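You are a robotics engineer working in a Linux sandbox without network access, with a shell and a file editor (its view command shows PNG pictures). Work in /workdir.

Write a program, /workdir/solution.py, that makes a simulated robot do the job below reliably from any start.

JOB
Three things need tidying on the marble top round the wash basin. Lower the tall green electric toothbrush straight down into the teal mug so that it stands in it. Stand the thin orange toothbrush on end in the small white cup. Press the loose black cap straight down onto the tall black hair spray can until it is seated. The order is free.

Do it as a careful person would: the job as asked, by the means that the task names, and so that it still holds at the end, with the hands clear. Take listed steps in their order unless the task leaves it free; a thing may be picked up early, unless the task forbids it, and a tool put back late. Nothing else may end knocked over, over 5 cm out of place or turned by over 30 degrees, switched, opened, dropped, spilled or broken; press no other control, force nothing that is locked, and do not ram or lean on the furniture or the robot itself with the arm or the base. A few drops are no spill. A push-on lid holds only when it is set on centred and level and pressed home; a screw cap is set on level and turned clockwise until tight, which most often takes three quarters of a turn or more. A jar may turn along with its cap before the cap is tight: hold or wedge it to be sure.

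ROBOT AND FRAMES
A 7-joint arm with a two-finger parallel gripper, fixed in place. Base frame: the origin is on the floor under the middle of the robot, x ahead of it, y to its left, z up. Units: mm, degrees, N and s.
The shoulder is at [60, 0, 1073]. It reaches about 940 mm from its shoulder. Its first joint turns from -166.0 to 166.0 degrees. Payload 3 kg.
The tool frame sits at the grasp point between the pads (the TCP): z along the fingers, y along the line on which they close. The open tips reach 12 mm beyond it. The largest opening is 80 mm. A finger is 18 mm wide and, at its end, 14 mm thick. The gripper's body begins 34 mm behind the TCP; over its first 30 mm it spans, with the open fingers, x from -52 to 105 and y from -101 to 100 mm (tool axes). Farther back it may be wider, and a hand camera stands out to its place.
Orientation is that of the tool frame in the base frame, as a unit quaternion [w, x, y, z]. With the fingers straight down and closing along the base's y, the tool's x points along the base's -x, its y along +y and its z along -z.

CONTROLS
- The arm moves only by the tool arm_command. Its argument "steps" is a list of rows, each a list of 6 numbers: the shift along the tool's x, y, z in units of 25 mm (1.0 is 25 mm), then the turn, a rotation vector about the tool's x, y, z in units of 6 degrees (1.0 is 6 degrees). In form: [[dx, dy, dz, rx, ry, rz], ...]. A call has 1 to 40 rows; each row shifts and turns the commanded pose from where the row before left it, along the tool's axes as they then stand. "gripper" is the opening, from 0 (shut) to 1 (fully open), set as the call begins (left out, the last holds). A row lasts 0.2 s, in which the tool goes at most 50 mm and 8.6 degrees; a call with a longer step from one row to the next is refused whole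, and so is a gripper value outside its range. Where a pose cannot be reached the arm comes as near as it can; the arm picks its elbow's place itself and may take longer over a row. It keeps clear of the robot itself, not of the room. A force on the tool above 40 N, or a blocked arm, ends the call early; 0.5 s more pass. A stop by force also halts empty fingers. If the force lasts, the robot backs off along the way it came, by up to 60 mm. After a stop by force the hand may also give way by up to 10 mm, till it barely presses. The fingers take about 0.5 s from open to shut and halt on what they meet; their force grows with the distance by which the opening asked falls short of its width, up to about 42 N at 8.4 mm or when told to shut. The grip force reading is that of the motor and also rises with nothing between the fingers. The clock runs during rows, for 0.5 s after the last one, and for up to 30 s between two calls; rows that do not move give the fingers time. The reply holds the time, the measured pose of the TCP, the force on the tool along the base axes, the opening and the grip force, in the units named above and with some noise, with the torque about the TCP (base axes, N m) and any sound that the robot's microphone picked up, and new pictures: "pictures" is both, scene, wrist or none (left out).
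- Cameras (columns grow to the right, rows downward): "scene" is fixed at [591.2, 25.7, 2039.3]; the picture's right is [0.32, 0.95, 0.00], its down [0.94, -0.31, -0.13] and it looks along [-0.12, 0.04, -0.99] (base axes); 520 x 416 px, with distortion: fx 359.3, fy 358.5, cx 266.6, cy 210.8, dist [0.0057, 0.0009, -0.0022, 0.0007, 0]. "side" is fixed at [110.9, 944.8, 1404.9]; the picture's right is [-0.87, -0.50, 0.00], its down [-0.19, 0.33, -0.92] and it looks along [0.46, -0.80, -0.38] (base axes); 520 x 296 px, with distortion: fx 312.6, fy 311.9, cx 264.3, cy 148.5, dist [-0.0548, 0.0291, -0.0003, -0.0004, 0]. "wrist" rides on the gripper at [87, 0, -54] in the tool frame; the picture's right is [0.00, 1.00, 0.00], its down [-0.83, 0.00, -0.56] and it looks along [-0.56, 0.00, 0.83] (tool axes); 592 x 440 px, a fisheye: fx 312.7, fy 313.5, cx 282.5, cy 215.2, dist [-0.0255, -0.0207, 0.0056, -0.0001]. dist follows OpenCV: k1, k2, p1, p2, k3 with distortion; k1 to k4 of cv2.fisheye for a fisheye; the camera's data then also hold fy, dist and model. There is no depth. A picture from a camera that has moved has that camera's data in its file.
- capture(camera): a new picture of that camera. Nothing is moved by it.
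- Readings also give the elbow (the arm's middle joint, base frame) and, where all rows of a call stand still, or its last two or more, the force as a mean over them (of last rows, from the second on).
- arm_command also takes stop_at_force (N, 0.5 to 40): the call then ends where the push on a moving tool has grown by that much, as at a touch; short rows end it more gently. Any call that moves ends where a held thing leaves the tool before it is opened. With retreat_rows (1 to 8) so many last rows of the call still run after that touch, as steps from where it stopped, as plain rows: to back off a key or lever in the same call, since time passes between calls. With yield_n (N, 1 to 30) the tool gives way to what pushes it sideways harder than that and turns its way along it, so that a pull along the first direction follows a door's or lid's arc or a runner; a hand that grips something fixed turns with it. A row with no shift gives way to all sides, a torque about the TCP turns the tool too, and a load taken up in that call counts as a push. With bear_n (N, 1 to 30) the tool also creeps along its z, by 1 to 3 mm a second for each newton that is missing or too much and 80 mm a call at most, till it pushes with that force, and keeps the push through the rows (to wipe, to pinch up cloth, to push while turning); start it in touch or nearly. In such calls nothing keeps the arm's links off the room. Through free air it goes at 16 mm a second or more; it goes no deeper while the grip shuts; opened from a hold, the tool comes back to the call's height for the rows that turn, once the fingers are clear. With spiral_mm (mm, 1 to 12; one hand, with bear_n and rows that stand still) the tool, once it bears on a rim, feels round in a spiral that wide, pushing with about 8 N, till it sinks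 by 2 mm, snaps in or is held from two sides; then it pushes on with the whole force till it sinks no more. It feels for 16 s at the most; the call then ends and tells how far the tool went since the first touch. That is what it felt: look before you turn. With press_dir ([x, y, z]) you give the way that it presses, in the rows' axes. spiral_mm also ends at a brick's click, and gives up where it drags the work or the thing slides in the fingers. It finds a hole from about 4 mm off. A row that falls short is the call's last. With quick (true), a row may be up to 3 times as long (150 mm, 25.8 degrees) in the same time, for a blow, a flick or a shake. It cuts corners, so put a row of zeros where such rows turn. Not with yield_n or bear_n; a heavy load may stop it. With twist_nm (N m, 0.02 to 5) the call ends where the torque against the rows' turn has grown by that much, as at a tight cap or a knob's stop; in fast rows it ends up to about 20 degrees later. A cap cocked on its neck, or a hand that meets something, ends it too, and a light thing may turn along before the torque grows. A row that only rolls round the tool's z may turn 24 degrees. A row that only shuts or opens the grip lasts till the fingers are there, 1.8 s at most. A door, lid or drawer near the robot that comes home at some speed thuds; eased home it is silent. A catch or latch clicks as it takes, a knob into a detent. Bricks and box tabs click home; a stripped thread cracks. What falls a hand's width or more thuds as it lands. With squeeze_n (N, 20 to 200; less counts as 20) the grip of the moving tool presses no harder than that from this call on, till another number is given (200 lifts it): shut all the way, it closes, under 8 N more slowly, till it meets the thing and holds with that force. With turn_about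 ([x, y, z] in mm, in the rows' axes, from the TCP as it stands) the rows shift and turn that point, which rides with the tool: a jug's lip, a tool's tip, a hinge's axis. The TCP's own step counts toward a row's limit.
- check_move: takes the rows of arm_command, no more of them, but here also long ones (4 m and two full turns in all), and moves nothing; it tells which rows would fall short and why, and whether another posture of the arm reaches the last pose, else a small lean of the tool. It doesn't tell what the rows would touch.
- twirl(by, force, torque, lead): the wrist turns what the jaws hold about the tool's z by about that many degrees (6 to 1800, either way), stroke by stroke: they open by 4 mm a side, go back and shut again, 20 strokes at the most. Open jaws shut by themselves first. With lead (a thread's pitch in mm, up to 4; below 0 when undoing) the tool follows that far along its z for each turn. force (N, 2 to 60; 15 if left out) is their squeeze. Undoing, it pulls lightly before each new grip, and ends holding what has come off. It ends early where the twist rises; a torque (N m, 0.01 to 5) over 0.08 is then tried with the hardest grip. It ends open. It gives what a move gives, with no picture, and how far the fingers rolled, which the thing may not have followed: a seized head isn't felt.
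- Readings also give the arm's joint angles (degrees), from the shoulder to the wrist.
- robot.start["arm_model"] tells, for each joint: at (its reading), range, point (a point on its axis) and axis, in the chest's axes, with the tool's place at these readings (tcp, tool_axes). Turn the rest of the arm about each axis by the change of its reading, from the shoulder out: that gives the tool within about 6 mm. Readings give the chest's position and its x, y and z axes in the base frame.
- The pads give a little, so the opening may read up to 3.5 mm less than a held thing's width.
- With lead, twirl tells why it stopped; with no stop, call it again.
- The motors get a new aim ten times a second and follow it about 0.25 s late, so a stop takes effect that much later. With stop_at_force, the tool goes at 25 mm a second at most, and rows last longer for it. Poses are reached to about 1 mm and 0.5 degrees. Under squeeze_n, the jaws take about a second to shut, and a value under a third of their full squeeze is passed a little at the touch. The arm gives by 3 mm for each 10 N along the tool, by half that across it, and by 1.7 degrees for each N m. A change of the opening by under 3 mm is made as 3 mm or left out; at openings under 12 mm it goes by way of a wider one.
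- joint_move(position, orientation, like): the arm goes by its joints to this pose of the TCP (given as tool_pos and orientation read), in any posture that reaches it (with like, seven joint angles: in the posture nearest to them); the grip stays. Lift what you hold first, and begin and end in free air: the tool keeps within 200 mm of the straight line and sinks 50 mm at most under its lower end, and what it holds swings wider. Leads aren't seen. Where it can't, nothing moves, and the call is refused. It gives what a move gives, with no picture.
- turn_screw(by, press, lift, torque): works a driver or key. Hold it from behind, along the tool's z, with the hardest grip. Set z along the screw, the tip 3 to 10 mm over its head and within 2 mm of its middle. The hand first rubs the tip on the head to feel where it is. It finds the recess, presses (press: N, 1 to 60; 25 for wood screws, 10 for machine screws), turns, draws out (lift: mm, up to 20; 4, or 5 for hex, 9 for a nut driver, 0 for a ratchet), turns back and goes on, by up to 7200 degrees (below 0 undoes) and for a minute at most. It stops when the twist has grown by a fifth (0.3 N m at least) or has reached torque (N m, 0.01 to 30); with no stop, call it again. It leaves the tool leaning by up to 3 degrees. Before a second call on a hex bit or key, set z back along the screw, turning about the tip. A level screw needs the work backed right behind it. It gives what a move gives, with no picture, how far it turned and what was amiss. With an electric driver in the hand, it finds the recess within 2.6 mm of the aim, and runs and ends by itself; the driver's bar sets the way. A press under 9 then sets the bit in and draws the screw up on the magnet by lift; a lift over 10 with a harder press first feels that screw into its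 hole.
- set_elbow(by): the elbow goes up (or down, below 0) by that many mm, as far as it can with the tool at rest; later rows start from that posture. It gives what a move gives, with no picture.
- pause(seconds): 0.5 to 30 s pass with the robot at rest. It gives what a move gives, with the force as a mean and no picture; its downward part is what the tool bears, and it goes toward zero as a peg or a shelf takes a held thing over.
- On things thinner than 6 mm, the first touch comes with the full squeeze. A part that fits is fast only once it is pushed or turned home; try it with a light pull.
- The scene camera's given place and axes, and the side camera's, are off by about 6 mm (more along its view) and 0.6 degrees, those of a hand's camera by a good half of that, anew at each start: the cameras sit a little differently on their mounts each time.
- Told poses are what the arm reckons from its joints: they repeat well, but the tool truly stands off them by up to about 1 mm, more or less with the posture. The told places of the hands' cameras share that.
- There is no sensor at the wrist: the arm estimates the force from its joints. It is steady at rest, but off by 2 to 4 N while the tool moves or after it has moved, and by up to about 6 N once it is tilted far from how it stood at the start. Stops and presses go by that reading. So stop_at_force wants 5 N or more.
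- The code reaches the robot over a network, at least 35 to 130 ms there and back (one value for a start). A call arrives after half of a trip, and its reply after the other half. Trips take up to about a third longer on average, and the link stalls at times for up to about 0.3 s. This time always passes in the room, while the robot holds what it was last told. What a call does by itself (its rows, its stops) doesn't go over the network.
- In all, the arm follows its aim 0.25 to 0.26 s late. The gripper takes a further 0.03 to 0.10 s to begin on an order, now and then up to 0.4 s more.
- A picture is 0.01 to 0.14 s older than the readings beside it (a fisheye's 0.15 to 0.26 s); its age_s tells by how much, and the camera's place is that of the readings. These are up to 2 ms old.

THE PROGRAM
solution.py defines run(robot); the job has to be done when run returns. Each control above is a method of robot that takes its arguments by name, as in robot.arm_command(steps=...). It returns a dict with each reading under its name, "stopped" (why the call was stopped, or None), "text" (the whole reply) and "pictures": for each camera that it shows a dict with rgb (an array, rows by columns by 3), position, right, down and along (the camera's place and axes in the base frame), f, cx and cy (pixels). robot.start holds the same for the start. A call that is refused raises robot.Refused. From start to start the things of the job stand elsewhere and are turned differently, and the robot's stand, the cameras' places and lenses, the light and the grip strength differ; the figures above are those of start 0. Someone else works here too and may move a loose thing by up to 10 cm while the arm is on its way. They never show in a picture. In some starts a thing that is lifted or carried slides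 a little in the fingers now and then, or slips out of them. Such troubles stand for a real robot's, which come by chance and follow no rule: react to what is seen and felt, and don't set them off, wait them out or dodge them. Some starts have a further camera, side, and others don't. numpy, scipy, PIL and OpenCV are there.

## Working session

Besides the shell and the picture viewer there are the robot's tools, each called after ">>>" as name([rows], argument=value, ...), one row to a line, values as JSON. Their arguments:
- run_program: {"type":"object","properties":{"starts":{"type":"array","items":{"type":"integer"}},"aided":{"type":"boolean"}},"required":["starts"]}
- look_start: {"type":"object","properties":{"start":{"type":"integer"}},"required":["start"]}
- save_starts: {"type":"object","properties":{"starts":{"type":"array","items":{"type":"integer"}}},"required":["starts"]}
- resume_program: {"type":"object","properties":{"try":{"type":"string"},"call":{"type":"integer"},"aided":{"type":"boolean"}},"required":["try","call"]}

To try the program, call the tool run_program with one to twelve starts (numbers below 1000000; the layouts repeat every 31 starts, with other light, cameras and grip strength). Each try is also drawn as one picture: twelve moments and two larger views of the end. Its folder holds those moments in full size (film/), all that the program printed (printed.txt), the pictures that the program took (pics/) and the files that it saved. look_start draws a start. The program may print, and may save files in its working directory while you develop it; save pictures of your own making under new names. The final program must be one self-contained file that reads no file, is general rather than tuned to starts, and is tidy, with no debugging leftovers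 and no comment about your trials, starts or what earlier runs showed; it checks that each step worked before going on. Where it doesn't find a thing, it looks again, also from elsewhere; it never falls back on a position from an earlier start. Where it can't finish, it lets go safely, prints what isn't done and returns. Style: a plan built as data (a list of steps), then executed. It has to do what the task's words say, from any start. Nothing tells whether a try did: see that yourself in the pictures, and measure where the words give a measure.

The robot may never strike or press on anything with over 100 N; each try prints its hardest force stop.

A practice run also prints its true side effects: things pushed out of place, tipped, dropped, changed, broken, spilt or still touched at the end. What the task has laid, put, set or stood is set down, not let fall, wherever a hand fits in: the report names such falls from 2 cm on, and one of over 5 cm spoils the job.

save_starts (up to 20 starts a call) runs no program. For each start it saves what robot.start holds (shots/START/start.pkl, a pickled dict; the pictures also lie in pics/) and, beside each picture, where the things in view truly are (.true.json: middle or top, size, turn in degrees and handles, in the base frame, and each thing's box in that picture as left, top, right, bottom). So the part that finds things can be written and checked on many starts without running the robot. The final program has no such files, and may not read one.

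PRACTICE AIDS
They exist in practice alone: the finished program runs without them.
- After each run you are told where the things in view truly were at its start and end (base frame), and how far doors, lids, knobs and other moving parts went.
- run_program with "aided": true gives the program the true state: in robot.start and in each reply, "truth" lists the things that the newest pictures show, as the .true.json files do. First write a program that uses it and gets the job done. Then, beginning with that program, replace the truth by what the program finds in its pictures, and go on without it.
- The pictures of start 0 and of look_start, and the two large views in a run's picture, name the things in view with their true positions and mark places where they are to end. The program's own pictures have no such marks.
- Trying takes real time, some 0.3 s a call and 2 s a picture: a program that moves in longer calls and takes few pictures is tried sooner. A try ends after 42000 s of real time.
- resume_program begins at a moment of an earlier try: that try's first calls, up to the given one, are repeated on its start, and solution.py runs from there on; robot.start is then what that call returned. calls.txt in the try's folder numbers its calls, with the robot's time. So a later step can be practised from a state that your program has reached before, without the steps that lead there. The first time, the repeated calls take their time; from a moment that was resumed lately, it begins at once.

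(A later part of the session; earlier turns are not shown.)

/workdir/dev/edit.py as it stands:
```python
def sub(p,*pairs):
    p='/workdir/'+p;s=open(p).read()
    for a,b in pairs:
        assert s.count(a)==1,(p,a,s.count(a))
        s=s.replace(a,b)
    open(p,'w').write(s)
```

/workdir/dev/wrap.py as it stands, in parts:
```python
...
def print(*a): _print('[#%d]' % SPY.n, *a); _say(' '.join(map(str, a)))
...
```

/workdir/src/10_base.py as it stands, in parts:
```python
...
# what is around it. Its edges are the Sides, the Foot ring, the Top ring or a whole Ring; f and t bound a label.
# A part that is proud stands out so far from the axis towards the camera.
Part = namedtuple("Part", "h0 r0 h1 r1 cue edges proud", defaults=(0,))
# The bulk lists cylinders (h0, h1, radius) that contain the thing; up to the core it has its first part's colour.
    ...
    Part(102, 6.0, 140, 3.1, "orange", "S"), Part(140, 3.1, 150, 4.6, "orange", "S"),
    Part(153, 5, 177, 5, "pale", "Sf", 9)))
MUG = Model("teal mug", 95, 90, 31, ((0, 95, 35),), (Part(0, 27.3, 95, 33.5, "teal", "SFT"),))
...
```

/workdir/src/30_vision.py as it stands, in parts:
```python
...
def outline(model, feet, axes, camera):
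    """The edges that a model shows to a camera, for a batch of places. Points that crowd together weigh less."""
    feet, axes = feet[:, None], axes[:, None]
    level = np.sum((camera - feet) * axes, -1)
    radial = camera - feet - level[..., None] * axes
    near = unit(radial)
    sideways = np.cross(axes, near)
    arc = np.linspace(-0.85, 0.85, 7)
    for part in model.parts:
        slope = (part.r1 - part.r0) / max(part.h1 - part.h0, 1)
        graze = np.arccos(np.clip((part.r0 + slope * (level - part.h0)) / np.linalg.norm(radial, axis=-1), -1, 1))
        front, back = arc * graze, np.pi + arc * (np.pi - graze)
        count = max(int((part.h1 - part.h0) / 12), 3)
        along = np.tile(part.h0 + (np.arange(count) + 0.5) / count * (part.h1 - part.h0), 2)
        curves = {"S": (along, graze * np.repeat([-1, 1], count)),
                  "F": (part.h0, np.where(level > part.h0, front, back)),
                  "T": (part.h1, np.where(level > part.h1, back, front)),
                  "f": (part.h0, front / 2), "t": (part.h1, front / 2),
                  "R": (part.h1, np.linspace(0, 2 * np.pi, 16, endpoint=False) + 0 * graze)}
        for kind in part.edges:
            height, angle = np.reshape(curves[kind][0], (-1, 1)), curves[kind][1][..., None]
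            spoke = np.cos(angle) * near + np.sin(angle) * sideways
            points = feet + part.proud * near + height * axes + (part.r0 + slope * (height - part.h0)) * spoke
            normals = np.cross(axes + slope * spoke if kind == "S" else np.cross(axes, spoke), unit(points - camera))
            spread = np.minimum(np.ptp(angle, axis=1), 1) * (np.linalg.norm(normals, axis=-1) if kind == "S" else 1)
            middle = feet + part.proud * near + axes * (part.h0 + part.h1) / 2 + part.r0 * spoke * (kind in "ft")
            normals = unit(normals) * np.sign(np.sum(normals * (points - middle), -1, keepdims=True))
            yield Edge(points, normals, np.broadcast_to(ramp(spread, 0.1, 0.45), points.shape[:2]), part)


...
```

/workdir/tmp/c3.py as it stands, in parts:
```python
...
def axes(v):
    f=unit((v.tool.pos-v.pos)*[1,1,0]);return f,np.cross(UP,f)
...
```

```bash
cd /workdir && python - <<'E'
import sys; sys.path.insert(0,'dev')
from edit import sub
sub('src/10_base.py',
('''# A part that is proud stands out so far from the axis towards the camera.
Part = namedtuple("Part", "h0 r0 h1 r1 cue edges proud", defaults=(0,))''',
'''# A part may count only if the thing is lying or if it is not, and may stand proud of the axis towards the camera.
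Part = namedtuple("Part", "h0 r0 h1 r1 cue edges lying proud", defaults=(None, 0))'''),
('''    Part(153, 5, 177, 5, "pale", "Sf", 9)))''','''    Part(150, 4.2, 180, 4.2, "orange", "ST", False), Part(153, 5, 177, 5, "pale", "f", True, 9)))'''))
sub('src/30_vision.py',
('''    arc = np.linspace(-0.85, 0.85, 7)
    for part in model.parts:
''','''    arc, lying = np.linspace(-0.85, 0.85, 7), abs(axes[..., 2]).mean() < 0.7
    for part in (part for part in model.parts if part.lying in (None, lying)):
'''))
E
./build.sh dev
cat > tmp/e5.py <<'E'
import sys,glob,pickle,numpy as np
for d in sorted(sum((glob.glob(f'/workdir/runs/{p}*') for p in sys.argv[1:]),[])):
    try: log=pickle.load(open(d+'/log.pkl','rb'))
    except OSError: continue
    held=None
    for i,(n,k,o) in enumerate(log):
        T=[t for t in o.get('truth') or [] if t['name']=='toothbrush']
        if T and o.get('pictures'):
            t=T[0]
            if 5<o['grip_width']<17 and t['centre'][2]>1000: held=(t,o);rel=None
            elif held and rel and t['centre'][2]<990 and o['grip_width']>70:
                print(d.split('/')[-1],'tilt',held[0]['tilt'],'w',held[1]['grip_width'],rel,'->',t['tilt'],t['centre'][2],'TIPPED' if t['centre'][2]<970 else '');held=None
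        if held and k.get('gripper',0)>0 and not rel:
            p=log[i-1][2];rel=f"open {k['gripper']*80:.0f} F{p['ft_force']} dF{np.round(np.array(p['ft_force'])-o['ft_force'],1)} dpos{np.round(np.array(o['tool_pos'])-p['tool_pos'],1)}"
E
python tmp/e5.py 013 014 017 021 022 023
```

```text
013_start10 tilt 90 w 12.0 open 32 F[-0.8, -0.4, 5.3] dF[ 0.  -0.1  0.5] dpos[0. 0. 0.] -> 90 974.0 
013_start11 tilt 90 w 12.2 open 32 F[4.1, 0.4, 0.7] dF[-0.1 -0.2  0.7] dpos[0. 0. 0.] -> 90 974.0 
013_start4 tilt 90 w 12.2 open 32 F[2.7, -0.7, 2.0] dF[-0.1 -0.1  0.6] dpos[0. 0. 0.] -> 120 962.0 TIPPED
013_start5 tilt 90 w 11.8 open 32 F[-3.3, 0.5, 2.1] dF[0.  0.  0.6] dpos[ 0.  -0.1  0. ] -> 90 974.0 
013_start6 tilt 90 w 12.4 open 32 F[0.4, 3.5, -1.6] dF[ 0.  -0.1  0.6] dpos[0.1 0.  0. ] -> 90 974.0 
013_start7 tilt 90 w 12.1 open 32 F[-1.4, 2.4, 1.0] dF[-0.1  0.   0.2] dpos[0. 0. 0.] -> 90 974.0 
013_start8 tilt 92 w 12.0 open 32 F[-0.3, 0.9, -1.2] dF[0.2 0.  0.7] dpos[ 0.  -0.1  0. ] -> 59 966.0 TIPPED
013_start9 tilt 90 w 11.9 open 32 F[3.1, -0.1, 3.2] dF[-0.1 -0.1  0.5] dpos[0. 0. 0.] -> 90 974.0 
014_start11 tilt 91 w 12.2 open 32 F[5.7, 0.8, -0.9] dF[-0.1  0.1  0.7] dpos[0. 0. 0.] -> 90 974.0 
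014_start12 tilt 90 w 12.2 open 32 F[1.7, 1.3, -0.4] dF[-0.5  0.4  0.6] dpos[0.  0.  0.1] -> 90 974.0 
014_start13 tilt 90 w 12.2 open 32 F[-1.3, 1.5, 3.1] dF[0.  0.  0.4] dpos[0. 0. 0.] -> 90 974.0 
014_start14 tilt 90 w 12.0 open 32 F[0.9, -0.5, 0.1] dF[-0.2 -0.1  0.4] dpos[0.  0.  0.1] -> 90 974.0 
014_start15 tilt 90 w 12.2 open 32 F[1.2, -0.3, 0.6] dF[-0.3  0.   0.6] dpos[ 0.  -0.1  0. ] -> 90 974.0 
014_start16 tilt 90 w 12.2 open 32 F[0.4, -0.9, 1.7] dF[-0.2  0.1  0.4] dpos[0.  0.  0.1] -> 90 974.0 
014_start17 tilt 90 w 11.8 open 32 F[-1.1, 1.3, 1.3] dF[0.  0.1 0.5] dpos[0.  0.  0.1] -> 90 974.0 
014_start8 tilt 90 w 12.2 open 80 F[0.6, 0.9, -3.6] dF[ 0.1  0.2 -0.2] dpos[ 0.1  0.  -0.3] -> 90 970.0 
017_start15 tilt 89 w 12.0 open 32 F[0.0, 0.3, -0.5] dF[-0.1 -0.1  0.6] dpos[0. 0. 0.] -> 119 963.0 TIPPED
017_start18 tilt 90 w 12.0 open 32 F[0.2, -2.4, 1.2] dF[-0.2  0.1  0.7] dpos[0.1 0.  0. ] -> 90 974.0 
017_start19 tilt 90 w 12.0 open 32 F[0.6, -0.5, 7.3] dF[-0.1 -0.1  0.4] dpos[0. 0. 0.] -> 90 974.0 
017_start20 tilt 90 w 12.2 open 32 F[3.2, -1.5, 0.7] dF[-0.2  0.   0.7] dpos[0. 0. 0.] -> 90 974.0 
017_start21 tilt 90 w 12.3 open 32 F[4.9, 2.0, 1.4] dF[-0.1  0.   0.6] dpos[0.1 0.  0. ] -> 90 974.0 
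017_start22 tilt 92 w 12.1 open 80 F[-1.9, 2.5, 0.6] dF[ 0.   0.1 -0.1] dpos[0.  0.1 0.2] -> 180 881.0 TIPPED
017_start22 tilt 88 w 11.9 open 32 F[-1.7, 2.4, 1.1] dF[0.1 0.  0.4] dpos[0. 0. 0.] -> 121 964.0 TIPPED
017_start8 tilt 90 w 12.2 open 32 F[-0.6, -0.8, -3.6] dF[0.2 0.3 0.7] dpos[0. 0. 0.] -> 90 974.0 
021_start19 tilt 91 w 12.0 open 32 F[2.3, -0.3, 7.5] dF[ 0.  -0.1  0.3] dpos[0. 0. 0.] -> 90 974.0 
021_start24 tilt 90 w 12.2 open 32 F[2.8, 2.5, -0.7] dF[0.1 0.1 0.6] dpos[0.1 0.  0.1] -> 90 974.0 
021_start25 tilt 90 w 12.2 open 32 F[2.5, -2.1, 0.3] dF[-0.1 -0.1  0.8] dpos[0. 0. 0.] -> 90 974.0 
021_start26 tilt 90 w 12.0 open 32 F[-2.3, 1.3, 1.7] dF[-0.2  0.1  0.9] dpos[0. 0. 0.] -> 90 974.0 
021_start27 tilt 91 w 12.2 open 32 F[-1.7, 1.4, 1.4] dF[-0.2  0.1  0.7] dpos[0. 0. 0.] -> 90 974.0 
021_start28 tilt 90 w 12.0 open 32 F[-1.1, -2.1, -1.2] dF[ 0.  -0.1  0.3] dpos[0. 0. 0.] -> 90 974.0 
021_start29 tilt 90 w 12.0 open 32 F[-3.0, -3.1, -0.2] dF[-0.2  0.   0.7] dpos[0.1 0.  0. ] -> 90 974.0 
021_start30 tilt 90 w 12.2 open 32 F[0.0, 0.9, 2.8] dF[-0.2 -0.1  0.7] dpos[0. 0. 0.] -> 90 974.0 
022_start0 tilt 90 w 9.0 open 32 F[0.9, -1.5, -0.4] dF[-0.2 -0.1  0.9] dpos[0. 0. 0.] -> 90 966.0 TIPPED
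022_start17 tilt 90 w 11.8 open 32 F[-0.1, 1.6, 1.8] dF[-0.1  0.1  0.5] dpos[0.  0.  0.1] -> 90 974.0 
022_start18 tilt 90 w 12.0 open 32 F[1.2, -1.8, 2.4] dF[-0.1  0.   0.6] dpos[0. 0. 0.] -> 90 974.0 
022_start2 tilt 90 w 9.4 open 32 F[0.2, 2.3, -2.8] dF[0.  0.  0.6] dpos[0. 0. 0.] -> 90 974.0 
022_start24 tilt 90 w 9.4 open 32 F[3.9, 2.7, -0.9] dF[-0.2  0.1  0.9] dpos[0. 0. 0.] -> 90 974.0 
022_start4 tilt 91 w 12.5 open 32 F[3.5, 0.1, 1.4] dF[-0.2 -0.3  0.6] dpos[0. 0. 0.] -> 90 974.0 
022_start6 tilt 90 w 9.4 open 32 F[-0.7, 1.1, -0.1] dF[-0.1 -0.2  0.5] dpos[0. 0. 0.] -> 90 974.0 
023_start0 tilt 90 w 12.0 open 32 F[1.2, -3.6, -0.3] dF[ 0.1 -0.5  0.8] dpos[-0.1  0.1  0. ] -> 59 966.0 TIPPED
023_start0 tilt 89 w 14.9 open 32 F[2.1, -1.6, -0.4] dF[-0.1  0.1  0.6] dpos[0. 0. 0.] -> 120 962.0 TIPPED
023_start0 tilt 92 w 13.0 open 32 F[2.4, -2.4, -0.7] dF[-0.1 -0.1  0.6] dpos[0. 0. 0.] -> 120 962.0 TIPPED
023_start18 tilt 90 w 12.0 open 32 F[1.5, -1.5, 0.1] dF[ 0.   0.  -0.1] dpos[0. 0. 0.] -> 59 966.0 TIPPED
023_start18 tilt 90 w 14.6 open 32 F[1.6, -2.5, 1.3] dF[ 0.  -0.1  0.8] dpos[ 0.   0.  -0.1] -> 90 974.0 
023_start2 tilt 90 w 12.2 open 32 F[1.8, 1.9, -2.7] dF[ 0.3 -0.5  0.9] dpos[0.  0.  0.1] -> 91 966.0 TIPPED
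023_start24 tilt 90 w 12.2 open 32 F[3.3, 0.8, 0.6] dF[-0.7 -0.7  2.2] dpos[0.1 0.  0.1] -> 91 966.0 TIPPED
023_start24 tilt 89 w 12.3 open 32 F[1.6, 1.0, -0.7] dF[-0.1  0.1  0.7] dpos[0. 0. 0.] -> 92 974.0 
023_start27 tilt 90 w 12.2 open 32 F[-0.5, 1.8, -0.1] dF[-0.1  0.1  0.4] dpos[0. 0. 0.] -> 90 966.0 TIPPED
```

```bash
cd /workdir && ls && wc -l src/*.py && cat build.sh
```

```text
build.sh
dev
pics
runs
shots
solution.py
src
start0
tmp
  214 src/10_base.py
  108 src/20_camera.py
  114 src/25_room.py
  155 src/30_vision.py
  177 src/35_tracker.py
   56 src/40_chain.py
   91 src/45_space.py
  286 src/50_planner.py
   62 src/60_arm.py
  435 src/70_skills.py
 1698 total
#!/bin/bash
cd /workdir
python3 - "$1" <<'P'
import glob,sys
s='\n\n\n'.join(open(f).read().strip('\n') for f in sorted(glob.glob('src/*.py')))+'\n'
open('dev/sol.py','w').write(s)
if sys.argv[1]: s+='\n\n'+open('dev/wrap.py').read()+('' if sys.argv[1]=='dev' else open(sys.argv[1]).read())
open('solution.py','w').write(s)
P
```

```bash
cd /workdir && cat src/70_skills.py
```

```text
# ---------------------------------------------------------------- doing the work

# A job: the thing to move, the grip's force, how high above its seat it hovers, and how it is finished there.
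Job = namedtuple("Job", "words item squeeze hover finish")

# Where the hand camera looks from, in the vanity's frame: the TCP, and the fingers' azimuth, tilt and camera side.
LEFT_LOOKOUTS = (((20, 250, 300), 20, 0, False), ((-20, 190, 290), 50, 45, True))
RIGHT_LOOKOUTS = (((0, -170, 290), -45, 45, True), ((20, -250, 300), -15, 0, False))
OTHER_LOOKOUTS = (((-120, 0, 300), 0, 10, False), ((-130, 340, 300), 0, 30, True), ((90, 130, 300), 90, 40, True),
                  ((90, -110, 300), -90, 40, True), ((-130, -330, 300), 0, 30, True))
# Stands for whatever may be on the counter, as long as that has not been looked at.
UNKNOWN = Model("unknown", 225, 0, 0, ((0, 225, 560),), ())
# The cap snaps on only within a few mm of the can's middle; it is tried so much farther ahead each time.
CAP_SHIFTS = (-3, 6, -3)
ATTEMPTS, REPEATS = 12, 3


class Tidier:
    def __init__(self, robot):
        self.arm, self.tracker, self.planner, self.view = Arm(robot), None, None, None
        self.hold, self.rest, self.shifted = None, None, False
        self.off_centre, self.cap_shifts = False, itertools.cycle(CAP_SHIFTS)

    # ---- getting about and looking

    def travel(self, pose, near=None):
        """Through free air to a pose, in the posture nearest to the given one or else in the best."""
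        if near is None:
            q, cost = self.planner.reach([pose], np.zeros((1, 0, 3)), self.planner.space(), self.arm.q)
            good = np.isfinite(cost)
        else:
            q, good = self.arm.chain.solve(pose.pos[None], pose.rot[None], near[None], 20, 0)
        if not good[0]:
            raise Trouble("a pose is out of reach")
        self.arm.swing(self.planner.route(self.arm.q, q[0], hand_balls(self.arm.opening), self.hold and self.hold.thing))

    def rise(self):
        """Straight up until the hand is above the tallest things, as far as the arm can."""
        pose = self.arm.pose
        lowest = (carried(hand_balls(80), pose.pos[None], pose.rot[None])[0] @ [0, 0, 1, -1]).min()
        height = COUNTER + UNKNOWN.height + 15 - lowest
        if height > 0:
            q, _ = self.arm.chain.solve(pose.pos[None] + height * UP, pose.rot[None], self.arm.q[None], 20, 0)
            self.travel(self.arm.chain.pose(q[0]), q[0])

    def picture(self):
        """A new view, in which what the fingers hold is checked."""
        self.view = self.arm.look()
        if self.hold:
            self.check_grip()
            self.shifted = self.shifted or self.hold.has_shifted(self.view, self.arm.opening)
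            self.view.load = self.hold.thing.carried_by(self.view.tool)
        return self.view

    def look(self, *closely):
        """Looks whether everything near the hand is still in its place, and measures the named things anew."""
        view, tracker = self.picture(), self.tracker
        for model in filter(tracker.knows, NEEDED):
            covered = model in tracker.delivered or model is CAN and CAP in tracker.delivered
            near = np.linalg.norm((tracker.things[model].foot - view.tool.pos)[:2]) < 300
            if near and not covered and not tracker.follow(model, view, model in closely):
                tracker.doubted |= {model} | {item for item in tracker.delivered if SEATS[item][0] is model}
                raise Trouble(f"the {model.name} is no longer where it was")

    def look_from(self, lookouts):
        vanity, views = self.tracker.vanity, []
        for place, azimuth, tilt, camera_ahead in lookouts:
            try:
                self.travel(Pose(vanity.world(place), hand_turn(vanity.yaw + azimuth, tilt, camera_ahead)))
                views.append(self.picture())
            except Trouble as trouble:
                print(f"skipping a view: {trouble}")
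        return views

    def look_for(self, models, lookouts, views=()):
        """Looks from one place after another until two views or more show each of the things."""
        tracker = self.tracker
        for lookout in lookouts:
            if not all(map(tracker.knows, models)):
                views = [*views, *self.look_from([lookout])]
                for model in models if len(views) > 1 else ():
                    if not tracker.knows(model) and not tracker.find(model, views) and len(views) > 2:
                        tracker.find(model, views[-2:])

    def look_again(self, models, near):
        """Rises clear of whatever may have come to stand below and finds the things anew, beginning near a place."""
        self.rise()
        tracker = self.tracker
        for model in models:
            tracker.things.pop(model, None)
        if not self.hold:
            self.arm.grip(80)
            self.planner.things = {UNKNOWN: Thing(UNKNOWN, tracker.vanity.origin, UP)}
        this, other = (LEFT_LOOKOUTS, RIGHT_LOOKOUTS)[::1 if tracker.vanity.local(near)[1] > 0 else -1]
        try:
            self.look_for(models, this + OTHER_LOOKOUTS + other)
        finally:
            self.planner.things = tracker.things

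    def find_the_vanity(self):
        chain = self.arm.chain
        self.arm.grip(80)
        for azimuth, radius in ((0, 270), (-40, 270), (40, 270), (0, 350), (-85, 270), (85, 270)):
            pose = Pose(chain.shoulder + radius * heading(azimuth) + 280 * UP, hand_turn(azimuth, 0, False))
            q, _ = chain.solve(pose.pos[None], pose.rot[None], np.array([[azimuth, -30, 0, 110, 0, 90, 0.0]]), 40, 25)
            self.arm.swing(q)
            view = self.arm.look()
            vanity = find_vanity(view)
            if vanity:
                return vanity, view
        raise Trouble("the wash basin is nowhere to be seen")

    def survey(self):
        """Finds the vanity, calibrates the camera on its marble and finds the things on it."""
        vanity, overview = self.find_the_vanity()
        self.tracker = Tracker(vanity)
        self.planner = Planner(self.arm.chain, vanity, {UNKNOWN: Thing(UNKNOWN, vanity.origin, UP)})
        views = [overview] + self.look_from(RIGHT_LOOKOUTS[::-1] + LEFT_LOOKOUTS[::-1])
        self.arm.eye.white = basin_white(views, vanity)
        calibrate(self.arm.eye, views, vanity)
        self.tracker.vanity = self.planner.vanity = refine_vanity(views, vanity)[0]
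        for model in 2 * (NEEDED + BYSTANDERS):
            self.tracker.find(model, views)
        self.look_for(NEEDED, OTHER_LOOKOUTS, views)
        self.planner.things = self.tracker.things

    @contextmanager
    def close_in(self):
        """Work near the things: after any trouble the hand goes back to where it began."""
        way_out = self.arm.aim
        try:
            yield
        except Trouble:
            self.arm.glide(way_out, step=10)
            raise

    def feel(self, target, step=5.0):
        """A move that is to touch nothing. If it does, a thing in the fingers may not be where it is taken to be."""
        if not self.arm.glide(target, step, stop_at_force=8) and self.arm.pose.gap(target)[0] > 3.5:
            if self.hold:
                self.shifted = True
                self.tracker.doubted.add(SEATS[self.hold.model][0])
            raise Trouble("something is in the hand's way")

    # ---- taking a thing up

    def pose_at(self, pose, thing):
        """A pose that was planned for a thing, kept up with the latest measure of that thing's place."""
        now = self.tracker.things[thing.model]
        if now.offset(thing) > 25:
            raise Trouble(f"the {thing.model.name} lies otherwise than it seemed")
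        rot = turn_between(thing.axis, now.axis)
        return Pose(now.foot + rot @ (pose.pos - thing.foot), rot @ pose.rot)

    def touch(self, thing, press):
        """Sets the shut fingertips down on a thing."""
        self.arm.grip(0, squeeze_n=200)
        self.travel(press.pose.shifted(STANDOFF * UP), press.q)
        with self.close_in():
            for height in (35, 13):
                self.look(thing.model)
                self.feel(self.pose_at(press.pose, thing).shifted(height * UP))
            self.look(thing.model)
            if self.arm.glide(self.pose_at(press.pose, thing).shifted(-7 * UP), 1.5, stop_at_force=6):
                self.tracker.doubted.add(thing.model)
                raise Trouble(f"the fingers did not meet the {thing.model.name}")

    def drag(self, thing, press, shift):
        """Slides a lying thing over the marble under the light press of the shut fingers."""
        self.touch(thing, press)
        pressed = self.arm.pose.shifted(-1.5 * UP)
        self.arm.glide(pressed, pressing=True)
        self.arm.glide(pressed.shifted(shift), step=6, pressing=True, stop_at_force=12)
        self.arm.glide(self.arm.aim.shifted(STANDOFF * UP))
        self.look_again([thing.model], thing.foot + shift)

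    def take(self, job, thing, pick):
        """Closes in on the thing with a look at each stage, grips it and lifts it."""
        self.arm.grip(pick.opening)
        self.travel(pick.pose.backed(STANDOFF), pick.q)
        with self.close_in():
            for distance in (35, 0):
                self.look(thing.model)
                self.feel(self.pose_at(pick.pose, thing).backed(distance))
            self.look(thing.model)
            self.arm.grip(0, squeeze_n=job.squeeze)
            narrowest, widest = HOLDS[thing.model].widths
            if not narrowest < self.arm.opening < widest:
                self.arm.grip(pick.opening)
                self.tracker.doubted.add(thing.model)
                raise Trouble(f"the fingers missed the {thing.model.name}")
        self.tracker.delivered.discard(thing.model)
        self.hold = Hold(self.tracker.things.pop(thing.model), self.picture(), self.arm.opening)
        self.rest, self.shifted = pick._replace(pose=self.arm.aim, q=self.arm.q), False
        self.arm.glide(self.arm.aim.shifted(LIFT * UP), step=8)
        self.picture()
        self.check_hold()

    def move(self, job, thing, pick, rest):
        """Takes a thing up and sets it down elsewhere on the marble."""
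        self.take(job, thing, pick)
        self.rest = next(iter(self.planner.places(self.hold.thing, rest, LIFT, self.arm.q)), self.rest)
        self.put_down()

    def fetch(self, job):
        """Takes the job's thing up; one that is badly placed for that is first slid aside or set down elsewhere."""
        for changes_left in (3, 2, 1, 0):
            self.require(job)
            thing = self.tracker.things[job.item]
            task = thing, self.tracker.goal(job.item), job.hover, self.arm.q
            pick, slide, detour = self.planner.transfer(*task), None, None
            if changes_left and job.item is CAP and self.tracker.evidence[CAP][1] is LOOSE:
                # Only on the level is the cap's place known well enough for it to meet the can.
                detour = self.planner.restage(*task)
            if changes_left and not detour and (not pick or job.item is BRUSH and pick.cost > 3.5):
                slide = self.planner.drag(*task, pick.cost + changes_left - 2 if pick else 21)
            if changes_left and not (detour or slide or pick):
                detour = self.planner.restage(*task)
            if detour:
                self.move(job, thing, *detour)
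            elif slide:
                self.drag(thing, *slide)
            elif pick:
                return self.take(job, thing, pick)
            else:
                break
        self.tracker.doubted.add(job.item)
        raise Trouble(f"there is no room to grasp the {job.item.name}")

    def check_grip(self):
        if self.arm.opening < 3:
            name, self.hold = self.hold.model.name, None
            raise Trouble(f"the {name} slipped out of the fingers")

    def check_hold(self):
        if self.shifted:
            raise Trouble(f"the {self.hold.model.name} has shifted in the fingers")

    # ---- putting it in its place

    def vantage(self, job, hover, q):
        """The nearest pose to the hover from which the fingers and their load leave the target in plain view."""
        target = self.tracker.things[SEATS[job.item][0]]
        sight, best = Sight([self.view], target.model, []), (hover, 0.0)
        for pose in self.planner.vantages(hover, q, self.hold.thing):
            shown = sight.judge(target.seen_from(pose).carried_by(self.view.tool))[1]
            if shown > best[1] + 0.05:
                best = pose, shown
            if shown > 0.75:
                break
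        return best[0]

    def steer(self, job, height, step=5.0):
        """Looks at the target and the hold, then brings the held thing upright and centred so high above its seat."""
        self.look(SEATS[job.item][0])
        self.check_hold()
        self.feel(setting(self.hold.thing, self.tracker.goal(job.item), self.arm.aim.rot).shifted(height * UP), step)

    def deliver(self, job):
        places = self.planner.places(self.hold.thing, self.tracker.goal(job.item), job.hover, self.arm.q)
        if not places:
            self.put_down()
            raise Trouble(f"the {job.item.name} cannot be set in its place the way it is held")
        place = places[0]
        self.travel(self.vantage(job, place.pose.shifted(job.hover * UP), place.q), place.q)
        with self.close_in():
            self.steer(job, job.hover, step=10)
        with self.close_in():
            job.finish(self, job)
        self.tracker.delivered.add(job.item)
        self.let_go(place.opening)

    def lower_in(self, job):
        """Straight down into the vessel until its floor is felt."""
        depth = SEATS[job.item][0].height - VESSEL_FLOOR
        self.steer(job, depth + 10)
        self.steer(job, depth - 30)
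        floor = self.arm.aim.shifted((30 - depth) * UP)
        if job.item is BRUSH:
            # Should it tip, it tips towards its bristles, which face the hand: there the rim is to be near.
            floor = floor.shifted(-8 * unit(floor.rot[:, 2] * [1, 1, 0]))
        if self.arm.glide(floor.shifted(8 * UP), 5, stop_at_force=6):
            self.arm.glide(floor.shifted(-10 * UP), 1.5, stop_at_force=6)

    def press_on(self, job):
        """Straight down onto the can, and on until the cap snaps home."""
        self.steer(job, 34)
        self.steer(job, 12)
        if self.off_centre:
            ahead = unit((self.arm.pose.pos - self.view.pos) * [1, 1, 0])
            self.feel(self.arm.aim.shifted(next(self.cap_shifts) * ahead))
        seat, self.off_centre, self.arm.snapped = self.arm.aim.shifted(-12 * UP), False, False
        self.arm.glide(seat.shifted(-8 * UP), 1.2, stop_at_force=6)
        if self.arm.pose.pos[2] > seat.pos[2] + 8 and not self.arm.snapped:
            self.shifted = True
            raise Trouble("the cap met the can too early")
        self.push()

    def push(self):
        """Harder and harder down until a snap is heard, the force is ample or the fingers slide; then eases off."""
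        top = self.arm.pose.pos[2]
        for _ in range(12):
            if self.arm.snapped or self.arm.force[2] > 30 or self.arm.pose.pos[2] < top - 4:
                break
            self.arm.glide(self.arm.aim.shifted(-2 * UP), 1.0, pressing=True)
        self.arm.glide(self.arm.aim.shifted((self.arm.pose.pos[2] - self.arm.aim.pos[2]) * UP))

    def press_home(self):
        """Pushes a cap that sits loose on the can home with the fingertips."""
        cap = self.tracker.things[CAP]
        press = self.planner.press([cap.at(CAP.height)], 0 * UP, self.planner.space(without=[CAP, CAN]), self.arm.q)
        if not press:
            raise Trouble("there is no room to press on the cap")
        self.touch(cap, press)
        self.push()
        self.arm.glide(self.arm.aim.shifted(STANDOFF * UP))
        self.off_centre = not self.arm.snapped

    def let_go(self, opening):
        thing, self.hold = self.hold.thing.carried_by(self.arm.pose), None
        self.arm.grip(opening)
        self.tracker.things[thing.model] = thing
        self.tracker.doubted.add(thing.model)
        self.arm.glide(self.arm.aim.backed(RETREAT), step=8)

    def put_down(self):
        """Sets the held thing down by touch: where it was taken from, unless another place has been chosen."""
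        model, rest, sag = self.hold.model, self.rest, 0.0
        if self.shifted and model is ELECTRIC:
            sag = HOLDS[model].sag
            self.arm.glide(self.arm.aim.shifted(sag * UP), step=8)
        self.travel(rest.pose.shifted((LIFT + sag) * UP), rest.q)
        self.arm.glide(rest.pose.shifted((20 + sag) * UP), 5, stop_at_force=6)
        if not self.arm.stopped:
            self.arm.glide(rest.pose.shifted(-10 * UP), 2.5, stop_at_force=6)
        slide = self.arm.pose.pos[2] - rest.pose.pos[2]
        if model is ELECTRIC and slide > 45:
            # Its bristles may rest on a finger: the loosened fingers go down the neck before they part.
            self.arm.grip(14)
            self.arm.glide(self.arm.aim.shifted((35 - slide) * UP), 2.5, stop_at_force=6)
        self.let_go(rest.opening)

    # ---- whole jobs

    def require(self, job):
        """Finds the things that are in doubt, and those of the job if they are not known."""
        tracker, target = self.tracker, SEATS[job.item][0]
        wanted = [target] if self.hold else [target, job.item]
        missing = [model for model in NEEDED if model in tracker.doubted or model in wanted and not tracker.knows(model)]
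        if missing:
            near = next((tracker.things[m].foot for m in missing + wanted if m in tracker.things), self.arm.pose.pos)
            self.look_again(missing, near)
        for model in wanted:
            if not tracker.knows(model):
                raise Lost(f"the {model.name} is nowhere to be seen")

    def is_done(self, job):
        return bool(self.tracker) and self.tracker.is_seated(job.item) and (job.item is not CAP or self.arm.snapped)

    def attempt(self, job):
        if self.hold:
            self.picture()
            if self.shifted:
                self.put_down()
        self.require(job)
        if not self.tracker.is_seated(job.item) or job.item is CAP and self.off_centre:
            if not self.hold:
                self.fetch(job)
            self.deliver(job)
            if job.item is not CAP:
                self.tracker.doubted.add(SEATS[job.item][0])
        elif not self.is_done(job):
            self.press_home()
            self.tracker.doubted.add(CAP)
        self.require(job)

    def perform(self, job):
        troubles = []
        for _ in range(ATTEMPTS):
            if self.is_done(job):
                break
            try:
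                self.attempt(job)
            except (Trouble, self.arm.robot.Refused) as trouble:
                print(f"{job.words}: {trouble}")
                troubles.append(str(trouble))
                if isinstance(trouble, Lost) or troubles[-REPEATS:] == REPEATS * troubles[-1:]:
                    break
        if self.hold:
            self.put_down()

    def straighten(self, job):
        """A toothbrush that has tipped across its vessel is stood up anew, provided it is easy to take."""
        tracker = self.tracker
        for _ in range(2):
            thing = tracker.things.get(job.item)
            if not tracker.is_seated(job.item) or thing.tilt < 19:
                break
            if self.planner.transfer(thing, tracker.goal(job.item), job.hover, self.arm.q, 9):
                tracker.delivered.discard(job.item)
                self.perform(job)

    def review(self):
        """Looks once more at the toothbrushes, which were left alone while the hand worked elsewhere."""
        models = [model for model in (MUG, ELECTRIC, CUP, BRUSH) if model in self.tracker.things]
        if models:
            self.look_again(models, self.tracker.things[models[0]].foot)


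JOBS = (
    Job("stand the electric toothbrush in the mug", ELECTRIC, 200, 165, Tidier.lower_in),
    Job("stand the orange toothbrush in the cup", BRUSH, 200, 115, Tidier.lower_in),
    Job("press the cap onto the spray can", CAP, 20, 50, Tidier.press_on),
)
PLAN = [
    (Tidier.survey,),
    *((Tidier.perform, job) for job in JOBS),
    (Tidier.straighten, JOBS[1]),
    (Tidier.review,),
    *((Tidier.perform, job) for job in JOBS),
    (Tidier.rise,),
]


def run(robot):
    tidier = Tidier(robot)
    for step, *arguments in PLAN:
        try:
            step(tidier, *arguments)
        except (Trouble, robot.Refused) as trouble:
            print(f"{step.__name__}: {trouble}")
            if step is Tidier.survey or tidier.hold:
                break
    for job in JOBS:
        print(("done: " if tidier.is_done(job) else "NOT done: ") + job.words)
```

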